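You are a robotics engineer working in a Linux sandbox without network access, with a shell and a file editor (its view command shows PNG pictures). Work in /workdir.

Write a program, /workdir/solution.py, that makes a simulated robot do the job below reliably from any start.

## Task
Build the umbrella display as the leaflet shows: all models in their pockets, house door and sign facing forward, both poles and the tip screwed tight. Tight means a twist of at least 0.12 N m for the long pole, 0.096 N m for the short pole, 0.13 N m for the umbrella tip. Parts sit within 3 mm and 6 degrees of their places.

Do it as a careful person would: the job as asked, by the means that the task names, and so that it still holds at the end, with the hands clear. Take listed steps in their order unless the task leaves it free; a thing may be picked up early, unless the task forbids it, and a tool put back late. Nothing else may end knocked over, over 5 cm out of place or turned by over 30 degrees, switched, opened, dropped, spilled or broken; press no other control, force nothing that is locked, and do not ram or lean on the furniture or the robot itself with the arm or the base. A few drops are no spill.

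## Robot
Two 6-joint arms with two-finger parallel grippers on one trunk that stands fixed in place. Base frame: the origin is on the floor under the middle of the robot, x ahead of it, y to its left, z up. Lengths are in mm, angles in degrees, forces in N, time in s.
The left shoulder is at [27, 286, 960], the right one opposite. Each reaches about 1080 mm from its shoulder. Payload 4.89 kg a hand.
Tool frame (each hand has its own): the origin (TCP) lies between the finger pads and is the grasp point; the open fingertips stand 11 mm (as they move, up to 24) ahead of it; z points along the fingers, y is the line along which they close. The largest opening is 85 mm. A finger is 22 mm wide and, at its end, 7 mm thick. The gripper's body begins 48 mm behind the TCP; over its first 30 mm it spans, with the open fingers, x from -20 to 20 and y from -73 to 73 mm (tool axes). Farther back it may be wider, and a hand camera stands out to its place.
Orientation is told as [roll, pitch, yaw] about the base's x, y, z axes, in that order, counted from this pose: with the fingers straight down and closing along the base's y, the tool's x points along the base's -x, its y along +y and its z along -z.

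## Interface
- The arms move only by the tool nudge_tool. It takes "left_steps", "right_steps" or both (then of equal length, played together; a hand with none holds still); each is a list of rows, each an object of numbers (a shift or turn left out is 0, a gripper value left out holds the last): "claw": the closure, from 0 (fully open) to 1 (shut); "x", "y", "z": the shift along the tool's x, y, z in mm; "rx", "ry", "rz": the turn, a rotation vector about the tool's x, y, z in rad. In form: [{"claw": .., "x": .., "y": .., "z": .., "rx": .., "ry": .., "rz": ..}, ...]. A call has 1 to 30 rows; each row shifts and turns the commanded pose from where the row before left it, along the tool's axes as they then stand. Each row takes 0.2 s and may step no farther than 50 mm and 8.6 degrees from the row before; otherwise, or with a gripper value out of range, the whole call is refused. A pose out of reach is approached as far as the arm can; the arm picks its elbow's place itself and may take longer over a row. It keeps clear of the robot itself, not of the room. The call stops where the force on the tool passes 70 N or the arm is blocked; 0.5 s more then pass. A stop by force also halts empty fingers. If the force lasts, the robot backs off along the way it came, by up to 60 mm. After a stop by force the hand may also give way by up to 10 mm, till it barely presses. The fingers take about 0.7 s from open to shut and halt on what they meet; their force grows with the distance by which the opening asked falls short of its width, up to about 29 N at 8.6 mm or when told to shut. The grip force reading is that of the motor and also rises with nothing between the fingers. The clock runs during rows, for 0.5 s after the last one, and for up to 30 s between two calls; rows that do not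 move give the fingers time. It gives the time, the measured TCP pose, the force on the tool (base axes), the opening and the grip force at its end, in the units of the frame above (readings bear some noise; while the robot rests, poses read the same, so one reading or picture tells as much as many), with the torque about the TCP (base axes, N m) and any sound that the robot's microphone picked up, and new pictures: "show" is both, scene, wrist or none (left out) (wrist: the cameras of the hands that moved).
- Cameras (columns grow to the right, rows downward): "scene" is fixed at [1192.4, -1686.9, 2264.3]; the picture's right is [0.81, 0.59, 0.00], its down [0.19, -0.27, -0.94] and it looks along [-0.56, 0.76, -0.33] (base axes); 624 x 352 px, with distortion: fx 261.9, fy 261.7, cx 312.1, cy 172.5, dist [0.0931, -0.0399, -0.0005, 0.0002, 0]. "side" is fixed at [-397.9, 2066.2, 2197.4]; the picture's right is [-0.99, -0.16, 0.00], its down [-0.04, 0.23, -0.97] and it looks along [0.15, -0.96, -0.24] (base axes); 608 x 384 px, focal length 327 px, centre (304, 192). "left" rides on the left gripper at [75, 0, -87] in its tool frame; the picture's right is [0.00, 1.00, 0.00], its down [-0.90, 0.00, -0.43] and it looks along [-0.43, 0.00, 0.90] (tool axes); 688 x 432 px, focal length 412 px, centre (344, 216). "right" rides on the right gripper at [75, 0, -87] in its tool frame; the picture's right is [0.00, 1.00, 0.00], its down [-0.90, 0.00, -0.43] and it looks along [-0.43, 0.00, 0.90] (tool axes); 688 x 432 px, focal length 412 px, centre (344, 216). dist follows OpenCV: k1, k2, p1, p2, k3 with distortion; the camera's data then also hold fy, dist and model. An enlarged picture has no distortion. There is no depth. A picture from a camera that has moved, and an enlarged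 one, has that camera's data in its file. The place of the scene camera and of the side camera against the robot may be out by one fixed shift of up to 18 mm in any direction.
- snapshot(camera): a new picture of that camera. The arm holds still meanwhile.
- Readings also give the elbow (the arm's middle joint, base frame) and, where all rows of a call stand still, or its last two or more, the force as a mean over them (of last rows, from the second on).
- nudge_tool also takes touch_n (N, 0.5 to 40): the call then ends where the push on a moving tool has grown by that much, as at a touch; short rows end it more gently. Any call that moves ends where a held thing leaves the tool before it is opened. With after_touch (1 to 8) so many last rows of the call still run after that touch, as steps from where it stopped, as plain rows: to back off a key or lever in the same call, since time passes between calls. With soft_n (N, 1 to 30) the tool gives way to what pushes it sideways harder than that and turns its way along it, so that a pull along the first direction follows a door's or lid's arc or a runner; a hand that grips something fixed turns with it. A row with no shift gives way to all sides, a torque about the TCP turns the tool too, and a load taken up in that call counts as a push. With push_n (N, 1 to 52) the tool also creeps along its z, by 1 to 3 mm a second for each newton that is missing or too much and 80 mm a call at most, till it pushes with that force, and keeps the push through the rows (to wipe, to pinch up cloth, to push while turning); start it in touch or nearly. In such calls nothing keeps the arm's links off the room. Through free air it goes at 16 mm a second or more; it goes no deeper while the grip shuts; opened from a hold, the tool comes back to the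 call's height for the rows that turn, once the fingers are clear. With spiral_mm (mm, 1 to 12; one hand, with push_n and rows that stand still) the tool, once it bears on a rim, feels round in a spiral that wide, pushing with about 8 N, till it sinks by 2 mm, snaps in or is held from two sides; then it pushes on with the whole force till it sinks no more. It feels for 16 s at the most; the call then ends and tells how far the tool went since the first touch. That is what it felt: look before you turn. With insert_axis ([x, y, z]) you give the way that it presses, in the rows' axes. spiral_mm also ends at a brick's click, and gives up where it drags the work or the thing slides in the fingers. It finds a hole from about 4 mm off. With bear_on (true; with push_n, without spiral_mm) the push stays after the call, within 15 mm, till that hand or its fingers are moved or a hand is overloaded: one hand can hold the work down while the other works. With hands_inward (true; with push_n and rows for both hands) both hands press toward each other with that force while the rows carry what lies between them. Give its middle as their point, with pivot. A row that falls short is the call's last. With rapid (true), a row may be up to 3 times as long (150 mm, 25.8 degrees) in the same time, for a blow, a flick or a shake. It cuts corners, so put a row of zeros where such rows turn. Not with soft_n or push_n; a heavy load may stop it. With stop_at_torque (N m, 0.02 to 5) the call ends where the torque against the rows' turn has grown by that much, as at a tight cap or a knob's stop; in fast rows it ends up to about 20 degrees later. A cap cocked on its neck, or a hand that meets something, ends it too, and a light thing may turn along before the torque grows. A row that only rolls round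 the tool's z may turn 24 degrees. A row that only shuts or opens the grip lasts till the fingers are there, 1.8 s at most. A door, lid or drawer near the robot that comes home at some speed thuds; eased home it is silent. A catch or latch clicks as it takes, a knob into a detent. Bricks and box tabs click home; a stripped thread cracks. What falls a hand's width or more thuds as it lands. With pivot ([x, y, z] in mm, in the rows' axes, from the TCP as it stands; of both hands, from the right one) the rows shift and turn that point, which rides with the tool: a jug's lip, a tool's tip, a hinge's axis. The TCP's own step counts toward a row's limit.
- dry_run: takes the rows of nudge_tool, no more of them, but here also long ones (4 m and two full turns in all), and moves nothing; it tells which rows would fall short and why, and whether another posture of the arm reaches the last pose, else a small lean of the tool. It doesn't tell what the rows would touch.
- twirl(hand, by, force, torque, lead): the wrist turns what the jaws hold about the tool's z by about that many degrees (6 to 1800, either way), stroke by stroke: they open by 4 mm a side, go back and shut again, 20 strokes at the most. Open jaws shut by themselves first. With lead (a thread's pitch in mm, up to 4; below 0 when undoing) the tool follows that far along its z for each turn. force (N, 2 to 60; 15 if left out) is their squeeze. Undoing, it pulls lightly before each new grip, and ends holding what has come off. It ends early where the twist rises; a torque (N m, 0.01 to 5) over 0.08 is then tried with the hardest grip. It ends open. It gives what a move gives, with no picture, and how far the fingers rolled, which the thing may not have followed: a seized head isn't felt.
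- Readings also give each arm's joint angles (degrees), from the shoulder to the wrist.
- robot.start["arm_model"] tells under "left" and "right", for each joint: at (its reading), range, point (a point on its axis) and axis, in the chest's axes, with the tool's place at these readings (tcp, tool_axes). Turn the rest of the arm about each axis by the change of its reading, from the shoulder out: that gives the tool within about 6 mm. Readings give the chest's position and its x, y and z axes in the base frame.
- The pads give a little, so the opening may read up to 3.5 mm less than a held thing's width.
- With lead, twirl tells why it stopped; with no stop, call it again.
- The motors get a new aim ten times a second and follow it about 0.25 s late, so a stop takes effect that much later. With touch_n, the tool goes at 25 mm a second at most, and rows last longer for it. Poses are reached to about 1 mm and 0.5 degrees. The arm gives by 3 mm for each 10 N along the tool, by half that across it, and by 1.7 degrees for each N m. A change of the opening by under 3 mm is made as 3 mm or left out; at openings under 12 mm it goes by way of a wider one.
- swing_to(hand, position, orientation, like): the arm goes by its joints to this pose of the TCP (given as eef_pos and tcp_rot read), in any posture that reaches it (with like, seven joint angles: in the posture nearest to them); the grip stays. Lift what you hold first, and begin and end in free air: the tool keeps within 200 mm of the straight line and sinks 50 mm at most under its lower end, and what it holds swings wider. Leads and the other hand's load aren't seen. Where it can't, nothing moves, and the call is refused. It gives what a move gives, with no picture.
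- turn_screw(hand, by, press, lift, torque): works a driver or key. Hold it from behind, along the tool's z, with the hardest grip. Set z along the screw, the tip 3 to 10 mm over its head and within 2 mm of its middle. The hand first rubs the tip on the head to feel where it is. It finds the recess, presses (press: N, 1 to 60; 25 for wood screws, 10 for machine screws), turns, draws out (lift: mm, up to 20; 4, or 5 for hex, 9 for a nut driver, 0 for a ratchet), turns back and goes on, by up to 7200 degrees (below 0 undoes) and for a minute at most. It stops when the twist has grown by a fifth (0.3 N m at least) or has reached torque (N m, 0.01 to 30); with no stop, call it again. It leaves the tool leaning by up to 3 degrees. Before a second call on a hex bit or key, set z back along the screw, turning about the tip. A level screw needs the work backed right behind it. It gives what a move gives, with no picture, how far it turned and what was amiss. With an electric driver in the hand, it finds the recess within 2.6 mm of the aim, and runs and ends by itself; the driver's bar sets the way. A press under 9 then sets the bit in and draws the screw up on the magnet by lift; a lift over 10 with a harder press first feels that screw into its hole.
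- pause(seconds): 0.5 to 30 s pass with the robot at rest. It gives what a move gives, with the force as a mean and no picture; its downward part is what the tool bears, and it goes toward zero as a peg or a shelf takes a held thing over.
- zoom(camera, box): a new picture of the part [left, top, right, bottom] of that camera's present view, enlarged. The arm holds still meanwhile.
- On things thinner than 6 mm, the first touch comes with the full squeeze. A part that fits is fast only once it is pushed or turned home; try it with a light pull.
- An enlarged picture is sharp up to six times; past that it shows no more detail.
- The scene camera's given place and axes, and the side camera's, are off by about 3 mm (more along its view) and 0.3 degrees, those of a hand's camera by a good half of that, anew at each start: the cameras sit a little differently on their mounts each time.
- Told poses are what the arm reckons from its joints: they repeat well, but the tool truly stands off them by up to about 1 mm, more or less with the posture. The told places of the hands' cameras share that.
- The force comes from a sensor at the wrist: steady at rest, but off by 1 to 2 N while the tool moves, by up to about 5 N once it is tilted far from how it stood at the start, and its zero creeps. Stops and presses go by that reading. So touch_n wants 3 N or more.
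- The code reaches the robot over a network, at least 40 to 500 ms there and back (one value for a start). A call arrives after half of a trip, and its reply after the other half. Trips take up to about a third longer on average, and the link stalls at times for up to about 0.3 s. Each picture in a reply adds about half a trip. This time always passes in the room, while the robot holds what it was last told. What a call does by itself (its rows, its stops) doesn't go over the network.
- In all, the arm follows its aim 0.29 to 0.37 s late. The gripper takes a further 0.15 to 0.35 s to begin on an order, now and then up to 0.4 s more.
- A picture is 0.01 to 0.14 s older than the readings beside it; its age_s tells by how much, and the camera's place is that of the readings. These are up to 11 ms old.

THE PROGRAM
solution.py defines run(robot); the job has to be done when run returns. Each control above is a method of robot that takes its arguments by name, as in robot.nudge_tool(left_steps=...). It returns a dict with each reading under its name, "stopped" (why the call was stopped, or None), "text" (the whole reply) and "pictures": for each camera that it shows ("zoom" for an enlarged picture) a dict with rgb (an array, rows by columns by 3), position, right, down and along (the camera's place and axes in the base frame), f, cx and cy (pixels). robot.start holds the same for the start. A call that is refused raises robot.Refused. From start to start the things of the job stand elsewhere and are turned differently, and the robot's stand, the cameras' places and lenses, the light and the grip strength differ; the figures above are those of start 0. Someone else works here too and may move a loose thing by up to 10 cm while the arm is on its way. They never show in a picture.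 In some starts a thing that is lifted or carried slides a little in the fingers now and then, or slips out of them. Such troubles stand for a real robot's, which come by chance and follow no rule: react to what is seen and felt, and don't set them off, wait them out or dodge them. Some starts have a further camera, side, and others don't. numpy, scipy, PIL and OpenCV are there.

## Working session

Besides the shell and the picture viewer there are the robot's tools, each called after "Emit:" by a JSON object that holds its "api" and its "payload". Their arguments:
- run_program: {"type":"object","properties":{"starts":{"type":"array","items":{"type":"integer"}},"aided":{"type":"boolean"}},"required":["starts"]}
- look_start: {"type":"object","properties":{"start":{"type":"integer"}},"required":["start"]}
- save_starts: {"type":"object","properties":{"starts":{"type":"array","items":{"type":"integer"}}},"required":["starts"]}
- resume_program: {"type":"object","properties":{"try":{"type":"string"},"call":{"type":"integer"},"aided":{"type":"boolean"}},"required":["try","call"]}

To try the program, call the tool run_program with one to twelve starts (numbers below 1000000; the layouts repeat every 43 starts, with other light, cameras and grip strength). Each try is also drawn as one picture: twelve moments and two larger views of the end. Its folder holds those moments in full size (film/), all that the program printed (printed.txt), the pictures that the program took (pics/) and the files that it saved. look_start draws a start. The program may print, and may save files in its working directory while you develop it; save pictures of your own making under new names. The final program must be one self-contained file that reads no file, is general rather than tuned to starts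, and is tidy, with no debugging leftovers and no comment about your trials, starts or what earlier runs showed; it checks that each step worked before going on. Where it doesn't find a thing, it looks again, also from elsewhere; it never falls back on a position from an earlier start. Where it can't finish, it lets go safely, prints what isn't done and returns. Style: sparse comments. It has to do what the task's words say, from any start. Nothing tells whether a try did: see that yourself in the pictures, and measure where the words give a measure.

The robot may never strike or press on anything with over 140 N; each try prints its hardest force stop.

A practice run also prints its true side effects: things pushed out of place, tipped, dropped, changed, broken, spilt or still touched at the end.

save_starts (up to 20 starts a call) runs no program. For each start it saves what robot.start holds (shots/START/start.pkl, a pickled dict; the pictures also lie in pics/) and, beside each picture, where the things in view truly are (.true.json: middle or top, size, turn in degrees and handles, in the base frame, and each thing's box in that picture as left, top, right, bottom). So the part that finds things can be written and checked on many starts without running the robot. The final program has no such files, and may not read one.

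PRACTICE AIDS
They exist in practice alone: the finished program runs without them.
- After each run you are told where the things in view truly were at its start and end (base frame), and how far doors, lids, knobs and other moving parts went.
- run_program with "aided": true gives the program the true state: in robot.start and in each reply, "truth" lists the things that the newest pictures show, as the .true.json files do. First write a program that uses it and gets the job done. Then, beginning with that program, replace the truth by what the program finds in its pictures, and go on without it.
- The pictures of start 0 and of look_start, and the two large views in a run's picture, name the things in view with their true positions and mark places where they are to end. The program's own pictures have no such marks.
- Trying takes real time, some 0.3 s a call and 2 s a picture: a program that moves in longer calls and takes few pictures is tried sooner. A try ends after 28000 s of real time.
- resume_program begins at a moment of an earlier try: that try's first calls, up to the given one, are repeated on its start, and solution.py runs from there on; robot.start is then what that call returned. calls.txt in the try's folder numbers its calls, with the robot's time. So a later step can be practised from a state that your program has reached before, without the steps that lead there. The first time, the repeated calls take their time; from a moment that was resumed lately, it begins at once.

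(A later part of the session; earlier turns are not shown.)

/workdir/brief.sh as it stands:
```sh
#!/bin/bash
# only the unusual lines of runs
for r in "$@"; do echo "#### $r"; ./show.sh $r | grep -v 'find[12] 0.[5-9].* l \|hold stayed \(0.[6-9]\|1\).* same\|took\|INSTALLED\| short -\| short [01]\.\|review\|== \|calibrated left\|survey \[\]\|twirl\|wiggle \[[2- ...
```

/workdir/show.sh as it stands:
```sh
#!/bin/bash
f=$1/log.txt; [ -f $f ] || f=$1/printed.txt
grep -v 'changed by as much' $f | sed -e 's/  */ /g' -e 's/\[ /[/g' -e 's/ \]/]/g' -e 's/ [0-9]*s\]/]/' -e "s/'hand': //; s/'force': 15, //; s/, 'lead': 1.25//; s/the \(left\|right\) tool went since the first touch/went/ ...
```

```bash
cd /workdir && ./brief.sh runs/022_start5 runs/022_start8 runs/022_start1[0-68] | cut -c1-140 | head -230
```

```text
#### runs/022_start5
[103] stopped: stopped in row 5 (left hand): the held thing left the tool; the commanded pose is now the measured one [677.0, 341.7, 810.5] 
sign: stopped in row 5 (left hand): the held thing left the tool; the commanded pose is now the measured one
 short 2.2 [0.1 0.1 -0.3]
[167] find1 0.46 l [744.6 105.7 755.6] off [0.5 -0. 0.2 0.6] err [0.6 0.7 2.6] yaw 1 tilt 0/0
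[218] calibrated right [-0.66 -1.63 -3.21 0.04 -0.06 0.23] [770.42 103.07 739.88 -0.03 0. -89.92]
[220] find1 0.76 r [894.4 -160. 750.2] off [282.8 -19.7 0.1 0.] err [0.3 -1.9 0.7] yaw 0 tilt 0/0
[223] find2 0.78 r [894.4 -159.9 750.2] off [282.8 -19.7 0.3 0.] err [0.2 -1.9 0.7] yaw 0 tilt 0/0
[223] plan long pole left cost 2.0 grip None 16 open 31 lean 30/30 goal [790.43 103.1 774.87]
[238] hold stayed 0.15 [0.1, 0.5, -0.0, 2.4] q 0.82 est-true [-0.1 0. -0.2] tilt 0/0 off [-1.1 0.4 27.8]
 short 4.7 [-0.3 -0.4 0.9]
 wiggle [0.3 -0.2]
 short 4.7 [0.7 0.1 0.8]
 wiggle [-0.4 0.4]
 short 4.8 [0.5 0.4 1.6]
 wiggle [-0.2 0.4]
[405] plan tip left cost 7.8 grip None 17.6 open 32.6 lean 30/60 goal [790.47 105.08 913.]
[419] hold stayed 0.59 [0.2, 0.2, -0.3, 1.3] q 0.59 est-true [-0.2 1.2 -0.5] tilt 0/1 off [-0.3 0.4 30.5]
 short 2.8 [1. -0.1 1.2]
#### runs/022_start8
[199] calibrated right [0.65 2.24 -2.05 -0.14 0.22 -0.1] [768.98 103.2 738.55 -0.09 0.05 -89.91]
[201] find1 0.70 r [840.9 -170.6 751.] off [278.7 -17.5 0.1 0.] err [0. -1.6 1.5] yaw 0 tilt 0/0
[204] find2 0.65 r [839.7 -170.4 749.2] off [278.3 -19.4 0.3 0.] err [-1.4 -1.4 -0.3] yaw 0 tilt 0/0
[204] plan long pole right cost 1.5 grip None 16 open 31 lean 0/0 goal [789.04 103.24 773.52]
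[354] plan tip right cost 2.9 grip None 17.6 open 32.6 lean 15/15 goal [790.4 105.02 913.41]
[377] hold stayed 0.54 [0.2, -2.3, -0.0, 1.3] q 0.70 est-true [3.5 -1. -0.7] tilt 2/0 off [-1. -0.6 15.3]
#### runs/022_start10
[45] stopped: stopped in row 28 (left hand): the held thing left the tool; the commanded pose is now the measured one [750.7, 60.3, 829.4] [
house: stopped in row 28 (left hand): the held thing left the tool; the commanded pose is now the measured one
[99] hold stayed 0.04 [-0.2, 1.1, 0.0, 4.8] q 0.81 est-true [1.9 -0.5 -1.] tilt 1/0 off [-0.1 -0.6 22.1]
[130] stopped: stopped in row 4 (left hand): the held thing left the tool; the commanded pose is now the measured one [576.2, 18.8, 805.0] [
car: stopped in row 4 (left hand): the held thing left the tool; the commanded pose is now the measured one
 short 2.8 [-0.4 0.9 -0.3]
[219] calibrated right [-1.79 1.25 -0.82 -0.13 0.18 -0.13] [721.07 3.77 738.91 -0.07 0. -89.83]
[221] find1 0.77 r [823.5 -266. 750.1] off [281.5 -20. 0.1 0.] err [1.5 -1. 0.6] yaw 0 tilt 0/0
[223] find2 0.76 r [822.8 -266.2 748.7] off [281.6 -21.4 0.5 0.] err [1.1 -1.1 -0.8] yaw 0 tilt 0/0
[223] plan long pole right cost 1.7 grip None 16 open 31 lean 0/0 goal [741.2 3.26 775.14]
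[274] plan short pole right cost 1.5 grip None 16 open 31 lean 0/0 goal [739.94 6.23 845.14]
[369] plan tip left cost 7.6 grip None 17.6 open 32.6 lean 15/75 goal [739.9 6.12 912.89]
[381] stopped: stopped in row 4 (left hand): the held thing left the tool; the commanded pose is now the measured one [508.2, -136.1, 797.0]
tip: stopped in row 4 (left hand): the held thing left the tool; the commanded pose is now the measured one
[387] plan tip left cost 11.1 grip None 17.6 open 32.6 lean 35/75 goal [739.9 6.12 912.89]
 short 2.7 [0.1 0.2 1.1]
 wiggle [-0.3 0.1]
[414] hold stayed 0.59 same -0.2 q 0.22 est-true [0.9 -0.1 -0.2] tilt 1/1 off [0.5 2. 16.5]
#### runs/022_start11
[168] find2 0.49 l [744.3 155.2 755.4] off [0.3 -0.3 0.2 0.3] err [0.3 0.1 2.4] yaw 0 tilt 0/0
 wiggle [1.5 2.8]
[355] plan tip left cost 7.8 grip None 17.6 open 32.6 lean 15/75 goal [790.08 155.33 912.94]
#### runs/022_start12
[154] find1 0.48 l [743. 105.1 753.7] off [0.6 -1.4 0.1 1.1] err [-1. 0. 0.7] yaw -1 tilt 0/0
[175] stopped: stopped in row 9 (left hand): the held thing left the tool; the commanded pose is now the measured one [730.3, 265.7, 854.0] 
[175] sound thud
foot ring: stopped in row 9 (left hand): the held thing left the tool; the commanded pose is now the measured one
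[228] calibrated right [-0.42 0.39 -1.67 0.15 0.15 0.2] [768.21 105.58 739.33 -0.08 0.06 -90.13]
[230] find1 0.85 r [872. -178.9 749.9] off [296.5 -19.3 0.3 0.] err [-2.1 1.1 0.4] yaw 0 tilt 0/0
[232] find2 0.79 r [872. -179. 750.3] off [296.6 -19. 0.1 0.] err [-1.9 1. 0.8] yaw 0 tilt 0/0
[232] plan long pole right cost 2.2 grip None 16 open 31 lean 15/15 goal [788.26 105.54 774.3]
[244] stopped: stopped in row 11 (right hand): the held thing left the tool; the commanded pose is now the measured one [400.1, 619.3, 1098.
[244] sound thud
long pole: stopped in row 11 (right hand): the held thing left the tool; the commanded pose is now the measured one
[248] find1 0.02 l [822. 23.3 760.] off [88.2 -10.2 0.1 0.] err [175. 141.3 51.5] yaw 0 tilt 0/90
[250] find1 0.05 l [822. 23.3 760.] off [87.7 -10.6 0. 0.] err [175. 141.3 51.5] yaw 0 tilt 0/90
[252] find1 0.10 l [822. 23.3 760.] off [88.1 -9.9 0. 0.] err [175. 141.3 51.5] yaw 0 tilt 0/90
[258] plan long pole left cost 7.7 grip None 16 open 31 lean 45/45 goal [789.52 105.64 775.04]
[270] stopped: stopped in row 7 (left hand): the held thing left the tool; the commanded pose is now the measured one [649.9, -71.1, 884.4] 
[270] sound thud
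long pole: stopped in row 7 (left hand): the held thing left the tool; the commanded pose is now the measured one
[276] plan long pole left cost 7.8 grip None 16 open 31 lean 45/45 goal [791.4 105.22 774.73]
 short 3.6 [0.3 -0.3 1.3]
 wiggle [-0.1 0.4]
[302] hold stayed 0.57 same 0.2 q 0.61 est-true [2. -0. -0.6] tilt 0/0 off [-0.1 1.6 15.8]
 short 3.6 [0.2 0.4 1.1]
 wiggle [-1. 0.5]
[312] hold stayed 0.59 same -0.0 q 0.58 est-true [1.8 -0.5 -0.9] tilt 0/0 off [-0.9 -1.4 16.1]
 short 3.5 [1.2 -0.4 -0.1]
 wiggle [0.2 0.2]
[321] hold stayed 0.58 same -0.2 q 0.57 est-true [1.7 -0.1 -0.5] tilt 0/0 off [-0.9 0.9 16.]
 short 3.5 [0.1 -0.5 0.8]
 wiggle [0.7 -0.2]
 short 3.5 [-0.4 0.2 1.]
 wiggle [0.6 -0.2]
 short 3.5 [0.3 -0.7 2.1]
 wiggle [0.2 0.2]
[406] hold stayed 0.15 same -0.1 q 0.43 est-true [-0.1 -0.5 -3.1] tilt 0/0 off [0.5 -0.8 31.8]
[409] hold stayed 0.16 [-0.0, 0.6, 0.0, 2.7] q 0.53 est-true [0.4 0.2 -0.4] tilt 1/0 off [-0.4 -0.7 14.1]
[462] hold stayed 0.11 [0.1, 0.2, -3.6, 1.3] q 0.98 est-true [-0.2 0.7 -1.] tilt 1/1 off [8. -152.6 49.1]
[468] hold stayed 0.30 [-0.2, -0.8, -4.0, 0.2] q 0.96 est-true [0.5 0.6 -0.9] tilt 1/0 off [-0.4 0.4 34.4]
[474] hold stayed 0.36 [-0.2, -1.0, -0.2, 1.1] q 0.96 est-true [0.3 0.8 -1.] tilt 1/0 off [-0.7 -0.6 1.4]
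[486] plan tip left cost 9.5 grip None 17.6 open 32.6 lean 15/75 goal [790.84 104.27 912.5]
tip: the tip has moved
[497] plan tip left cost 7.8 grip None 17.6 open 32.6 lean 30/60 goal [789.65 105. 913.17]
[510] hold stayed 0.22 same 0.1 q 0.52 est-true [1.4 0.1 -0.] tilt 0/5 off [-0. -1.8 32.1]
[513] hold stayed 0.23 [0.1, -0.3, -0.1, 1.0] q 0.51 est-true [0.8 -0.8 -1.] tilt 0/4 off [-0.1 0.8 16.5]
 wiggle [1.7 4.3]
#### runs/022_start13
[29] survey [('leaflet', 'err [4.1 -7.9 2.] yaw -0 tilt 0/0')]
 short 2.2 [-0.2 0.4 -0.3]
[169] find1 0.48 l [744.7 207.1 760.1] off [2.1 4.6 0.1 0.5] err [0.6 2.1 7.1] yaw -0 tilt 0/0
[360] plan tip left cost 7.4 grip None 17.6 open 32.6 lean 25/60 goal [790.77 206.02 912.71]
 short 3.0 [-0.6 0.2 1.4]
 wiggle [0.1 -0.3]
 short 3.1 [1.1 -0.5 1.1]
 wiggle [0.4 1.8]
 short 3.1 [0. -0.2 1.9]
 wiggle [0.6 0.]
 short 3.1 [0.3 0.2 0.5]
 wiggle [-0.1 -0.]
 short 3.1 [0.3 0.3 0.6]
 wiggle [0.4 -0.5]
#### runs/022_start14
 short 4.0 [0. 0.4 -0.5]
 wiggle [0.7 3.1]
 short 4.1 [-0.7 -0.3 0.6]
 wiggle [0.4 0.2]
#### runs/022_start15
 short 3.9 [0.1 0.4 -0.1]
 short 3.4 [0.4 0.3 0.3]
 short 5.6 [0. -0.2 0.3]
 short 5.3 [0.1 -0.2 0.2]
 short 4.7 [-0.5 0. 0.9]
 short 4.4 [-1.1 0.5 0.8]
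 short 4.0 [0.1 -1.4 0.5]
 short 10.0 [0.5 -0.2 0.4]
 short 10.0 [0.6 -0.3 0.4]
[228] find1 0.88 r [885.6 -276.8 749.7] off [317.2 -21.9 0.1 0.] err [0.6 1.1 0.2] yaw 0 tilt 0/0
[230] find2 0.67 r [882.8 -276. 748.1] off [315.1 -23.5 0.1 0.] err [-2.2 2. -1.4] yaw 0 tilt 0/0
[242] calibrated right [1.06 -0.15 -2.09 -0.06 0.03 0.06] [720.3 7.44 739.99 0.01 0.09 -90.12]
[244] find1 0.71 r [885.4 -275.4 750.9] off [317.9 -18.6 0.1 0.] err [0.5 2.6 1.4] yaw 0 tilt 0/0
[246] find2 0.74 r [885.5 -275.3 750.5] off [317.8 -19.1 0.1 0.] err [0.4 2.6 1.] yaw 0 tilt 0/0
[246] plan long pole right cost 1.5 grip None 16 open 31 lean 0/0 goal [740.32 7.36 774.97]
 short 3.0 [0.1 0.1 0.2]
 wiggle [2.4 1.5]
[302] find1 1.00 l [868. -228.3 751.3] off [266.4 -90.3 0.4 0.] err [2.2 0.6 1.8] yaw 0 tilt 0/0
[304] plan short pole right cost 1.5 grip None 16 open 31 lean 0/0 goal [740.81 5.81 846.54]
 short 4.6 [-0.7 0.1 0.4]
 wiggle [0.4 0.1]
 short 5.2 [0.4 -0.6 1.3]
 wiggle [0.4 -0.6]
 short 28.5 [0.1 0.4 1.6]
 short 28.4 [0.3 0. 1.8]
[416] hold stayed 0.22 [0.3, 0.6, -0.8, 0.6] q 0.89 est-true [0.3 0.8 -2.7] tilt 1/1 off [0.5 0.9 33.9]
 short 28.6 [0.2 -0.1 0.9]
 short 28.1 [0. -0.2 0.8]
[424] hold stayed 0.10 [-0.5, 4.1, -6.7, 4.1] q 0.88 est-true [-0. 1. -3.1] tilt 4/4 off [-4.9 -2.6 35.4]
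 short 28.9 [-0.4 0. 1.6]
 short 28.9 [-0.1 0.3 2.2]
 short 28.6 [-0.3 0.3 1.6]
 short 28.6 [-0.4 0. 2.1]
[461] plan tip right cost 8.1 grip None 17.6 open 32.6 lean 45/45 goal [740.68 6.43 913.25]
[482] hold stayed 0.60 [0.1, 1.2, -0.1, 1.5] q 0.62 est-true [0.7 1.3 -1.7] tilt 1/1 off [0. 0.1 17.8]
 short 2.7 [0. 0.7 1.3]
#### runs/022_start16
 short 2.6 [0.3 0.3 0.1]
[325] hold stayed 0.47 [-0.2, -0.5, -0.4, 0.6] q 0.95 est-true [0.9 0.1 -1.4] tilt 0/0 off [-0.2 0.9 0.8]
[336] plan tip left cost 7.7 grip None 17.6 open 32.6 lean 15/75 goal [789.45 206.76 912.78]
 short 3.7 [1. -0.7 0.4]
 wiggle [0.2 0.5]
#### runs/022_start18
house: the house has moved
[57] hold stayed 0.18 [0.2, 0.1, -0.2, 4.6] q 0.93 est-true [0.4 0.2 -2.4] tilt 0/0 off [-0.9 0.2 21.4]
[90] hold stayed 0.28 [-0.0, -0.6, -0.4, 2.9] q 0.69 est-true [0.2 0.2 -1.5] tilt 1/2 off [0.1 2.2 24.]
[124] stopped: stopped in row 4 (left hand): the held thing left the tool; the commanded pose is now the measured one [600.2, 131.1, 810.6] 
sign: stopped in row 4 (left hand): the held thing left the tool; the commanded pose is now the measured one
[149] hold stayed 0.23 same 0.1 q 0.76 est-true [-0.2 0.3 -1.9] tilt 0/0 off [-0.2 0.4 11.2]
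[174] stopped: stopped in row 6 (left hand): the held thing left the tool; the commanded pose is now the measured one [722.6, -167.0, 857.3]
car: stopped in row 6 (left hand): the held thing left the tool; the commanded pose is now the measured one
[261] calibrated right [1.09 -2.83 -3.39 -0.1 0.01 -0.28] [768.4 4.7 739.58 -0.02 0.01 -89.62]
[263] find1 0.82 r [817.5 -262.5 751.] off [269. -18.6 0.2 0.] err [-1.4 -1.6 1.5] yaw 0 tilt 0/0
[266] find2 0.80 r [817.3 -262. 749.3] off [268.4 -20.2 0. 0.] err [-1.7 -0.9 -0.2] yaw 0 tilt 0/0
[266] plan long pole right cost 1.5 grip None 16 open 31 lean 0/0 goal [788.41 4.84 774.57]
[316] plan short pole right cost 1.7 grip None 16 open 31 lean 0/0 goal [789.64 5.88 845.54]
[399] hold stayed 0.12 [0.2, -0.6, -7.0, 5.6] q 0.98 est-true [-0.1 0.1 -2.] tilt 1/0 off [83.3 -128.9 42.4]
[422] plan tip right cost 1.7 grip None 17.6 open 32.6 lean 0/0 goal [790.23 5.78 913.32]
```

```bash
cd /workdir && cat dev/ed.py dev/t_sv.py dev/t_h3.py dev/views.py; ls runs | tail -30; ls shots | head -50
```

```text
def sub(path, old, new):
    s=open('/workdir/src/'+path).read(); assert s.count(old)==1, (s.count(old), path, old[:70]); open('/workdir/src/'+path,'w').write(s.replace(old,new))
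def cut(path, a, b, new):
    s=open('/workdir/src/'+path).read(); assert s.count(a)==1,(s.count(a),a); i=s.index(a); j=s.index(b,i+1) if b else len(s); open('/workdir/src/'+path,'w').write(s[:i]+new+s[j:])
exec(open('dev/views.py').read())
for run in sys.argv[1:]:
    R=Run(run); J=Job(R.fake); J.arms=J.left,J.right=R.arms['left'],R.arms['right']
    for a in J.arms: a.lens_fix=np.eye(4)
    V=[R.view(i) for i in range(2,17,2)]
    sc,T=search(J.base,V,[])
    print(run,'%.2f'%sc,tw(T),[ '%.2f/%.1f'%agreement([v],J.base.model,T,[]) for v in V],J.left.table_colour,J.right.table_colour,flush=True)
exec(open('dev/views.py').read())
ims=[]
for a in sys.argv[1:]:
    run,c=a.split(':'); c=int(c); run='runs/'+run; R=Run(run); H=pickle.load(open(run+'/holds.pkl','rb'))
    J=Job(R.fake); K={t.name:t for t in J.things}
    h=[h for h in H if h[1]>=c][0]; v=R.view(h[1]); part=K[h[2]]; arm=v.arm
    for n,T in h[5]: K[n].pose=T
    arm.load,arm.hold=part,h[4]; J.arms=[arm]
    before=agreement([v],part.model,v.tool@arm.hold,J.scene(part))[0]
    score,hold=J.fit_hold(arm,v,np.eye(4),(0.03,1,0.03,0.2,0.03,0.03),(2,1.2,0.6,0.6))
    print(a,'q %.2f %.2f'%(before,score),tw(hold@inv(arm.hold))[:3],end=' '); arm.hold=hold
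    t=K['short pole' if part.name=='tip' else 'long pole']
    move=align([v],[(t.model,t.pose)],J.scene(t),t.pose,(0.6,0.6,0.1,0.01,0.01,0.01),(1.2,0.8,0.6))
    print('stud',v.tool[:3,:3].T@(move@t.pose-t.pose)[:3,3],agreement([v],t.model,t.pose,J.scene(t))[0],agreement([v],t.model,move@t.pose,J.scene(t))[0]); t.pose=move@t.pose
    im=draw(v,[(t.model,t.pose)],J.scene(t),1.0,4); im2=draw(v,[(part.model,v.tool@hold)],J.scene(part),1.0,4); base=draw(v,[(t.model,shift(z=5000))],[],1,4) if 0 else None
    ims.append(crop(np.maximum(im,im2),v,apply(v.tool@hold,(0,0,0)),60,4))
mont(ims,'pics/m.png',3,1,sys.argv[1:])
exec(open('/workdir/dev/replay.py').read())
from types import SimpleNamespace as NS
import re
NAME = {'base': 'display base', 'house': 'display house', 'boat': 'display boat', 'sign': 'display sign', 'car': 'display car', 'canopy': 'umbrella canopy', 'tip': 'umbrella tip'}
def tw(T): return np.r_[T[:3,3],np.degrees(untwist(T)[3:])].round(2)
class Run:
    def __init__(s,run):
        s.run=run; s.fake=Fake(run); s.rec=s.fake.rec
        s.arms={h:Arm(s.fake,h) for h in('left','right')}
        snaps=[(kw['camera'],o['pictures'][kw['camera']]['file']) for k,kw,o in s.rec if k=='snapshot'][:8]
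        for h,a in s.arms.items():
            a.table_colour=np.median([cv2.imread(f)[:300:4,::4,::-1] for c,f in snaps if c==h],axis=(0,1,2))
        for m in re.finditer(r'calibrated (\w+) \[([^\]]*)\]',open(run+'/log.txt').read()):
            v=np.array(m.group(2).split(),float); s.arms[m.group(1)].lens_fix=twist(np.r_[v[:3],np.radians(v[3:])])
    def view(s,i):
        k,kw,o=s.rec[i]; h=kw['camera']; j=i
        while h+'_eef_pos' not in s.rec[j][2]: j-=1
        a=s.arms[h]; a.read(s.rec[j][2]); p=dict(o['pictures'][h]); p['rgb']=cv2.imread(p['file'])[:,:,::-1]
        v=View(p,a); v.truth={t['name']:t for t in o.get('truth',[])}; v.width=a.width
        return v
def crop(im,v,c,r=70,k=3):
    u=v.size-1-v.project(c); x,y=np.clip(u,r,v.size-r).astype(int)
    return im[(y-r)*k:(y+r)*k,(x-r)*k:(x+r)*k]
016_start3
016_start4
016_start6
016_start7
016_start9
017_start0
018_start0
019_start0
020_start0
020_start1
020_start2
020_start3
021_start1
021_start2
021_start4
021_start5
021_start6
021_start7
022_start10
022_start11
022_start12
022_start13
022_start14
022_start15
022_start16
022_start17
022_start18
022_start5
022_start8
022_start9
0
1
10
11
12
13
14
15
16
17
18
19
2
20
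21
22
23
24
25
26
27
28
29
3
30
31
4
5
6
7
8
9
```

```bash
cd /workdir && ./show.sh runs/022_start15 | cut -c1-170 | sed -n 1,135p
```

```text
[29] calibrated left [-1.66 0.16 -0.52 -0.12 0.07 -0.11] [720.93 5.64 741.62 0.12 0.01 -90.02]
[29] survey []
[29] == house
[31] find1 0.98 l [565.6 -247.3 741.1] off [359.6 -14.9 0.3 140.8] err [1.7 0.7 2.2] yaw 0 tilt 0/0
[33] find2 0.78 l [565.4 -247.7 742.1] off [359.9 -14. 0.1 140.9] err [1.4 0.3 3.1] yaw 0 tilt 0/0
[33] plan house left cost 0.5 grip 1 34 open 49 lean 0/0 goal [752.83 59.61 756.74]
[46] took house width 33.7
[48] hold stayed 0.82 same -0.6 q 0.97 est-true [-0.4 -0.9 -2.9] tilt 0/0 off [-1.1 -0.5 26.9]
[51] hold stayed 0.85 same -0.2 q 0.96 est-true [-1.1 -0.6 -2.7] tilt 0/0 off [0.1 0. 11.6]
 short -1.0 [0.4 -0.2 1.3]
[58] find1 0.76 l [753.1 59.1 755.8] off [0.5 -1. 0.3 0.4] err [1.2 0. 2.8] yaw -0 tilt 0/0
[60] find2 0.77 l [753.1 59.2 756.] off [0.7 -0.5 0.6 0.4] err [1.1 0. 3.] yaw -0 tilt 1/0
[60] INSTALLED house cpu 39
[60] == boat
[62] find1 0.84 l [737.9 -175.7 740.6] off [129.5 -15.9 0.1 161.8] err [0.9 0.3 1.1] yaw -0 tilt 0/0
[64] find2 0.82 l [738.2 -174.9 742.4] off [128.6 -14. 0.4 161.9] err [1.1 1. 3.] yaw -0 tilt 0/0
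[64] plan boat left cost 0.5 grip 0 16 open 31 lean 0/0 goal [754.36 -47.29 756.44]
[76] took boat width 16.0
[78] hold stayed 0.89 same -0.3 q 0.29 est-true [0.2 0.1 -3.3] tilt 0/0 off [0.3 0.1 27.6]
[81] hold stayed 0.94 same 0.1 q 0.30 est-true [0.4 0.2 -3.1] tilt 0/0 off [-0. 0. 12.4]
 short 3.9 [0.1 0.4 -0.1]
 short 3.4 [0.4 0.3 0.3]
[89] hold stayed 0.92 same 0.2 q 0.63 est-true [0.5 0.1 -3.] tilt 0/1 off [-0.7 2.1 12.4]
 short 5.6 [0. -0.2 0.3]
 short 5.3 [0.1 -0.2 0.2]
[96] hold stayed 0.89 same 0.2 q 0.30 est-true [1.1 0.5 -3.3] tilt 0/1 off [-0.1 -1.5 11.5]
 short -0.1 [-0.2 -0.5 1.]
[108] find1 0.75 l [753.7 -46.4 757.2] off [0.9 0.1 0.2 0.2] err [-0.3 0.6 3.7] yaw -0 tilt 0/0
[110] find2 0.78 l [754.3 -46.5 757.5] off [0.1 0.6 0.2 0.1] err [0.3 0.5 4.1] yaw -0 tilt 0/0
[110] INSTALLED boat cpu 49
[110] == sign
[113] find1 0.98 l [575.3 173.7 740.8] off [184.1 -16.6 0.2 5.8] err [0.2 0.7 1.3] yaw 0 tilt 0/0
[115] find2 0.90 l [575.8 173.8 741.8] off [186.8 -13.4 0.2 6.] err [0.7 0.8 2.3] yaw 0 tilt 0/0
[115] plan sign left cost 0.5 grip 1 14 open 29 lean 0/0 goal [653.75 4.07 755.25]
[129] took sign width 14.0
[131] hold stayed 0.86 same -0.3 q 0.89 est-true [0. 0.8 -2.6] tilt 0/0 off [2.3 2.3 25.3]
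[134] hold stayed 0.99 same 0.0 q 0.91 est-true [0.2 0.9 -2.4] tilt 0/0 off [0.1 0.4 11.8]
 short -1.2 [0.2 -0.1 1.1]
[142] find1 0.99 l [651.5 5.3 755.6] off [0. -0.5 0.2 0.] err [0.4 0.3 2.1] yaw -0 tilt 0/0
[144] find2 0.92 l [651.7 5.3 755.6] off [0.6 -0.3 0.1 0.1] err [0.5 0.3 2.2] yaw -0 tilt 0/0
[144] INSTALLED sign cpu 57
[144] == car
[146] find1 0.58 l [617.9 -135.4 741.] off [162.7 -14.7 0.1 103.6] err [1.8 0.6 2.] yaw 0 tilt 0/0
[148] find2 0.67 l [617.2 -135.3 742.6] off [162.5 -12.6 0.4 103.5] err [1.3 0.6 3.7] yaw 1 tilt 0/0
[148] plan car left cost 0.9 grip 1 26 open 41 lean 0/0 goal [695.55 7.09 755.26]
[163] took car width 25.9
[165] hold stayed 0.82 same -0.8 q 0.39 est-true [-0.9 -0.9 -3.4] tilt 0/0 off [-2.5 -0.5 25.6]
[168] hold stayed 0.77 same 0.2 q 0.63 est-true [-0.5 -0.5 -2.9] tilt 0/0 off [-0.2 0.2 12.1]
 short 4.7 [-0.5 0. 0.9]
 short 4.4 [-1.1 0.5 0.8]
[176] hold stayed 0.82 same -0.0 q 0.46 est-true [-0.5 -0.2 -3.2] tilt 0/0 off [-2.1 0.1 12.3]
 short 4.0 [0.1 -1.4 0.5]
 short -0.4 [0.7 0.9 3.3]
[188] find1 0.72 l [695.3 5.4 756.6] off [0.1 -0.1 0.1 0.1] err [1.3 0.4 3.7] yaw -0 tilt 0/0
[191] find2 0.65 l [696. 5.2 756.9] off [1. 0.4 1.7 0.1] err [1.5 0.2 3.9] yaw 0 tilt 2/0
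[191] INSTALLED car cpu 66
[191] == foot ring
[193] find1 0.97 l [550.3 16.7 740.9] off [190.9 -20.6 0.1 0.] err [0.3 -0.3 0.9] yaw 0 tilt 0/0
[195] find2 0.95 l [550.7 16.7 741.5] off [194. -18.3 0.2 0.] err [0.6 -0.3 1.5] yaw 0 tilt 0/0
[195] plan foot ring left cost 0.9 grip None 30 open 45 lean 0/0 goal [744.3 5.34 760.01]
[209] took foot ring width 30.1
[211] hold stayed 0.99 same 0.2 q 0.86 est-true [-1.1 0.8 -2.3] tilt 0/0 off [-0.3 3.4 39.1]
[214] hold stayed 0.99 same -0.1 q 0.86 est-true [-1.1 0.5 -2.] tilt 0/0 off [-0. -0.6 25.9]
 short 10.0 [0.5 -0.2 0.4]
 short 10.0 [0.6 -0.3 0.4]
[218] {'spiral_mm': 2} [('went', [-0.8, 0.0, -10.1])] [740.7, 5.0, 788.0]
 short -0.1 [0.4 -0.5 1.5]
[223] find1 0.85 l [740.8 5.3 761.1] off [0.3 -0.8 0.3 0.] err [0.8 0.3 1.1] yaw 0 tilt 0/0
[225] find2 0.71 l [740.5 5.7 761.9] off [0.5 0.3 0.4 0.] err [0.4 0.8 1.9] yaw 0 tilt 0/0
[225] INSTALLED foot ring cpu 76
[225] == long pole
[228] find1 0.88 r [885.6 -276.8 749.7] off [317.2 -21.9 0.1 0.] err [0.6 1.1 0.2] yaw 0 tilt 0/0
[230] find2 0.67 r [882.8 -276. 748.1] off [315.1 -23.5 0.1 0.] err [-2.2 2. -1.4] yaw 0 tilt 0/0
[242] calibrated right [1.06 -0.15 -2.09 -0.06 0.03 0.06] [720.3 7.44 739.99 0.01 0.09 -90.12]
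[244] find1 0.71 r [885.4 -275.4 750.9] off [317.9 -18.6 0.1 0.] err [0.5 2.6 1.4] yaw 0 tilt 0/0
[246] find2 0.74 r [885.5 -275.3 750.5] off [317.8 -19.1 0.1 0.] err [0.4 2.6 1.] yaw 0 tilt 0/0
[246] plan long pole right cost 1.5 grip None 16 open 31 lean 0/0 goal [740.32 7.36 774.97]
[261] took long pole width 16.0
[263] hold stayed 0.87 same -0.0 q 0.70 est-true [0.7 1.8 0.2] tilt 0/0 off [-0.6 0.6 31.2]
[266] hold stayed 0.92 same -0.1 q 0.68 est-true [0.1 2.1 0.2] tilt 0/0 off [-0.2 -1. 16.2]
 short 3.0 [0.1 0.1 0.2]
 wiggle [2.4 1.5]
[278] find1 0.91 l [740.8 5.4 776.7] off [0.3 5.2 0.3 0.] err [1. 0.3 2.2] yaw 0 tilt 0/0
[280] find2 0.88 l [740.6 5.4 777.3] off [0.2 6.1 0.3 0.] err [0.7 0.2 2.8] yaw 0 tilt 0/0
[292] twirl {'left', 'by': 1020, 'torque': 0.22} [('fingers rolled', 1020.0)] [740.3, 5.7, 846.1]
[293] twirl {'left', 'by': 1020, 'torque': 0.22} TIGHT [('fingers rolled', 443.0)] [739.9, 5.9, 845.5]
[298] find1 0.83 l [741. 5.6 771.6] off [0.3 0.2 0.4 0.] err [0.9 0.4 2.1] yaw 0 tilt 0/0
[300] find2 0.86 l [740.8 5.9 772.1] off [0.1 0.6 0.2 0.] err [0.8 0.7 2.6] yaw 0 tilt 0/0
[300] INSTALLED long pole cpu 88
[300] == short pole
[302] find1 1.00 l [868. -228.3 751.3] off [266.4 -90.3 0.4 0.] err [2.2 0.6 1.8] yaw 0 tilt 0/0
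[304] find2 0.99 l [867.4 -228.1 752.] off [265.9 -89.5 0.3 0.] err [1.5 0.7 2.5] yaw 0 tilt 0/0
[304] plan short pole right cost 1.5 grip None 16 open 31 lean 0/0 goal [740.81 5.81 846.54]
[319] took short pole width 16.0
[321] hold stayed 0.82 same 0.7 q 0.65 est-true [1.1 1.4 -1.2] tilt 0/1 off [0.6 0.2 32.5]
[324] hold stayed 0.86 same -0.5 q 0.63 est-true [0.9 1.2 -1.] tilt 0/1 off [0.2 -0.3 15.3]
 short 4.6 [-0.7 0.1 0.4]
 wiggle [0.4 0.1]
[332] hold stayed 0.78 same 0.3 q 0.70 est-true [1.2 1.7 -1.5] tilt 1/0 off [-0. 1.1 15.9]
 short 5.2 [0.4 -0.6 1.3]
 wiggle [0.4 -0.6]
[343] hold stayed 0.71 same 0.1 q 0.67 est-true [0.2 1.4 -1.3] tilt 0/0 off [0.1 -2.2 15.5]
 short 1.2 [0.6 -0.1 -0.6]
 wiggle [5.3 4.3]
[357] find1 0.99 l [740.8 5.9 846.3] off [0.2 5.2 0.3 0.] err [1. 0.9 0.8] yaw 0 tilt 0/0
[359] find2 0.97 l [740.9 6. 846.9] off [0.3 6.1 0.3 0.] err [0.9 0.8 1.4] yaw 0 tilt 0/0
[368] twirl {'left', 'by': 1020, 'torque': 0.21} [('fingers rolled', 1020.0)] [739.8, 5.1, 899.2]
[369] twirl {'left', 'by': 1020, 'torque': 0.21} TIGHT [('fingers rolled', 418.0)] [740.8, 5.4, 897.6]
[374] find1 0.95 l [741.1 5.8 841.4] off [0.5 0.4 0.3 0.] err [1.2 0.7 0.9] yaw 0 tilt 0/0
[376] find2 0.94 l [741. 5.9 842.2] off [0.2 1.3 0.2 0.] err [0.9 0.8 1.7] yaw 0 tilt 0/0
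[376] INSTALLED short pole cpu 100
 review house 0.61 2.8
 review boat 0.53 2.8
 review sign 0.94 2.9
 review car 0.51 2.7
 review foot ring 0.52 1.7
 review long pole 0.78 1.9
 review short pole 0.90 3.0
[383] == house
[383] INSTALLED house cpu 102
[383] == boat
[383] INSTALLED boat cpu 102
[383] == sign
[383] INSTALLED sign cpu 102
[383] == car
[383] INSTALLED car cpu 102
[383] == foot ring
[383] INSTALLED foot ring cpu 102
[383] == long pole
[383] INSTALLED long pole cpu 102
[383] == short pole
[383] INSTALLED short pole cpu 102
[383] == canopy
[385] find1 0.95 l [763.4 235.2 741.9] off [231.3 -110.8 0.4 8.4] err [1.2 0.3 2.9] yaw 0 tilt 0/0
[387] find2 0.95 l [763.1 235.8 742.4] off [231.9 -110.3 0.4 8.4] err [1. 0.5 3.4] yaw 0 tilt 1/0
```

```bash
cd /workdir && ls runs/022_start17 | head -20; ls runs/022_start17/film; ls start0/pics; cat dev/replay.py
```

```text
calls.txt
film
film.png
holds.pkl
log.txt
o044.jpg
o046.jpg
o049.jpg
o053.jpg
o055.jpg
o057.jpg
o060.jpg
o063.jpg
o070.jpg
o073.jpg
o080.jpg
o082.jpg
o084.jpg
o086.jpg
o090.jpg
00_0s.png
01_38s.png
02_87s.png
03_135s.png
04_197s.png
05_253s.png
06_358s.png
07_446s.png
08_678s.png
09_986s.png
10_1100s.png
11_1250s.png
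000_left.json
000_left.png
000_right.json
000_right.png
000_scene.json
000_scene.png
000_side.json
000_side.png
# exec after setting RUN; gives Fake robot; play(RUN, upto) runs the current source against the recorded replies
import pickle,glob,sys,time,os
sys.path.insert(0,'/workdir')
from mont import mont
for _f in ('src/a_head.py','src/b_shapes.py','src/b_things.py','src/c_vision.py','src/c_world.py','src/d_arm.py','src/e_plan.py','src/f_job.py'): exec(compile(open('/workdir/'+_f).read(),_f,'exec'))
np.set_printoptions(precision=2,suppress=True,linewidth=200)
class Done(BaseException): pass
def records(run):
    out=[]
    with open(run+'/replies.pkl','rb') as f:
        while True:
            try: out.append(pickle.load(f))
            except EOFError: break
    pics=[p for p in sorted(glob.glob(run+'/pics/*.png'),key=lambda p:int(os.path.basename(p).split('_')[0])) if not os.path.basename(p).startswith('000')]
    for k,kw,o in out[1:]:
        for c,p in o['pictures'].items(): p['file']=pics.pop(0)
    return out
class Fake:
    class Refused(Exception): pass
    def __init__(s,run,upto=10**9):
        s.rec=records(run); s.start=s.rec[0][2]; s.i=0; s.upto=upto
    def __getattr__(s,k):
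        def f(**kw):
            s.i+=1
            if s.i>=len(s.rec) or s.i>s.upto: raise Done()
            k2,kw2,o=s.rec[s.i]
            if k2!=k: print('DIVERGED at',s.i,k,k2); raise Done()
            for c,p in o['pictures'].items(): p['rgb']=cv2.imread(p['file'])[:,:,::-1]
            return o
        return f
def draw(view,own,others,reach=1.0,k=1):
    im=cv2.resize(view.rgb[:,:,::-1].copy(),None,fx=k,fy=k,interpolation=cv2.INTER_CUBIC)
    p,n,t,w,d=trace(view,own,others,reach); u=view.project(p); q=u+n*(t-(u*n).sum(1))[:,None]
    for a,b,ww,dd in zip(u,q,w,d):
        cv2.circle(im,tuple(np.rint((a+.5)*k-.5).astype(int)),1 if k>1 else 0,(0,255,255) if dd else (255,255,0),-1)
        if ww>.12: cv2.line(im,tuple(np.rint((a+.5)*k-.5).astype(int)),tuple(np.rint((b+.5)*k-.5).astype(int)),(255,0,255),1)
    return np.ascontiguousarray(im[::-1,::-1])
```

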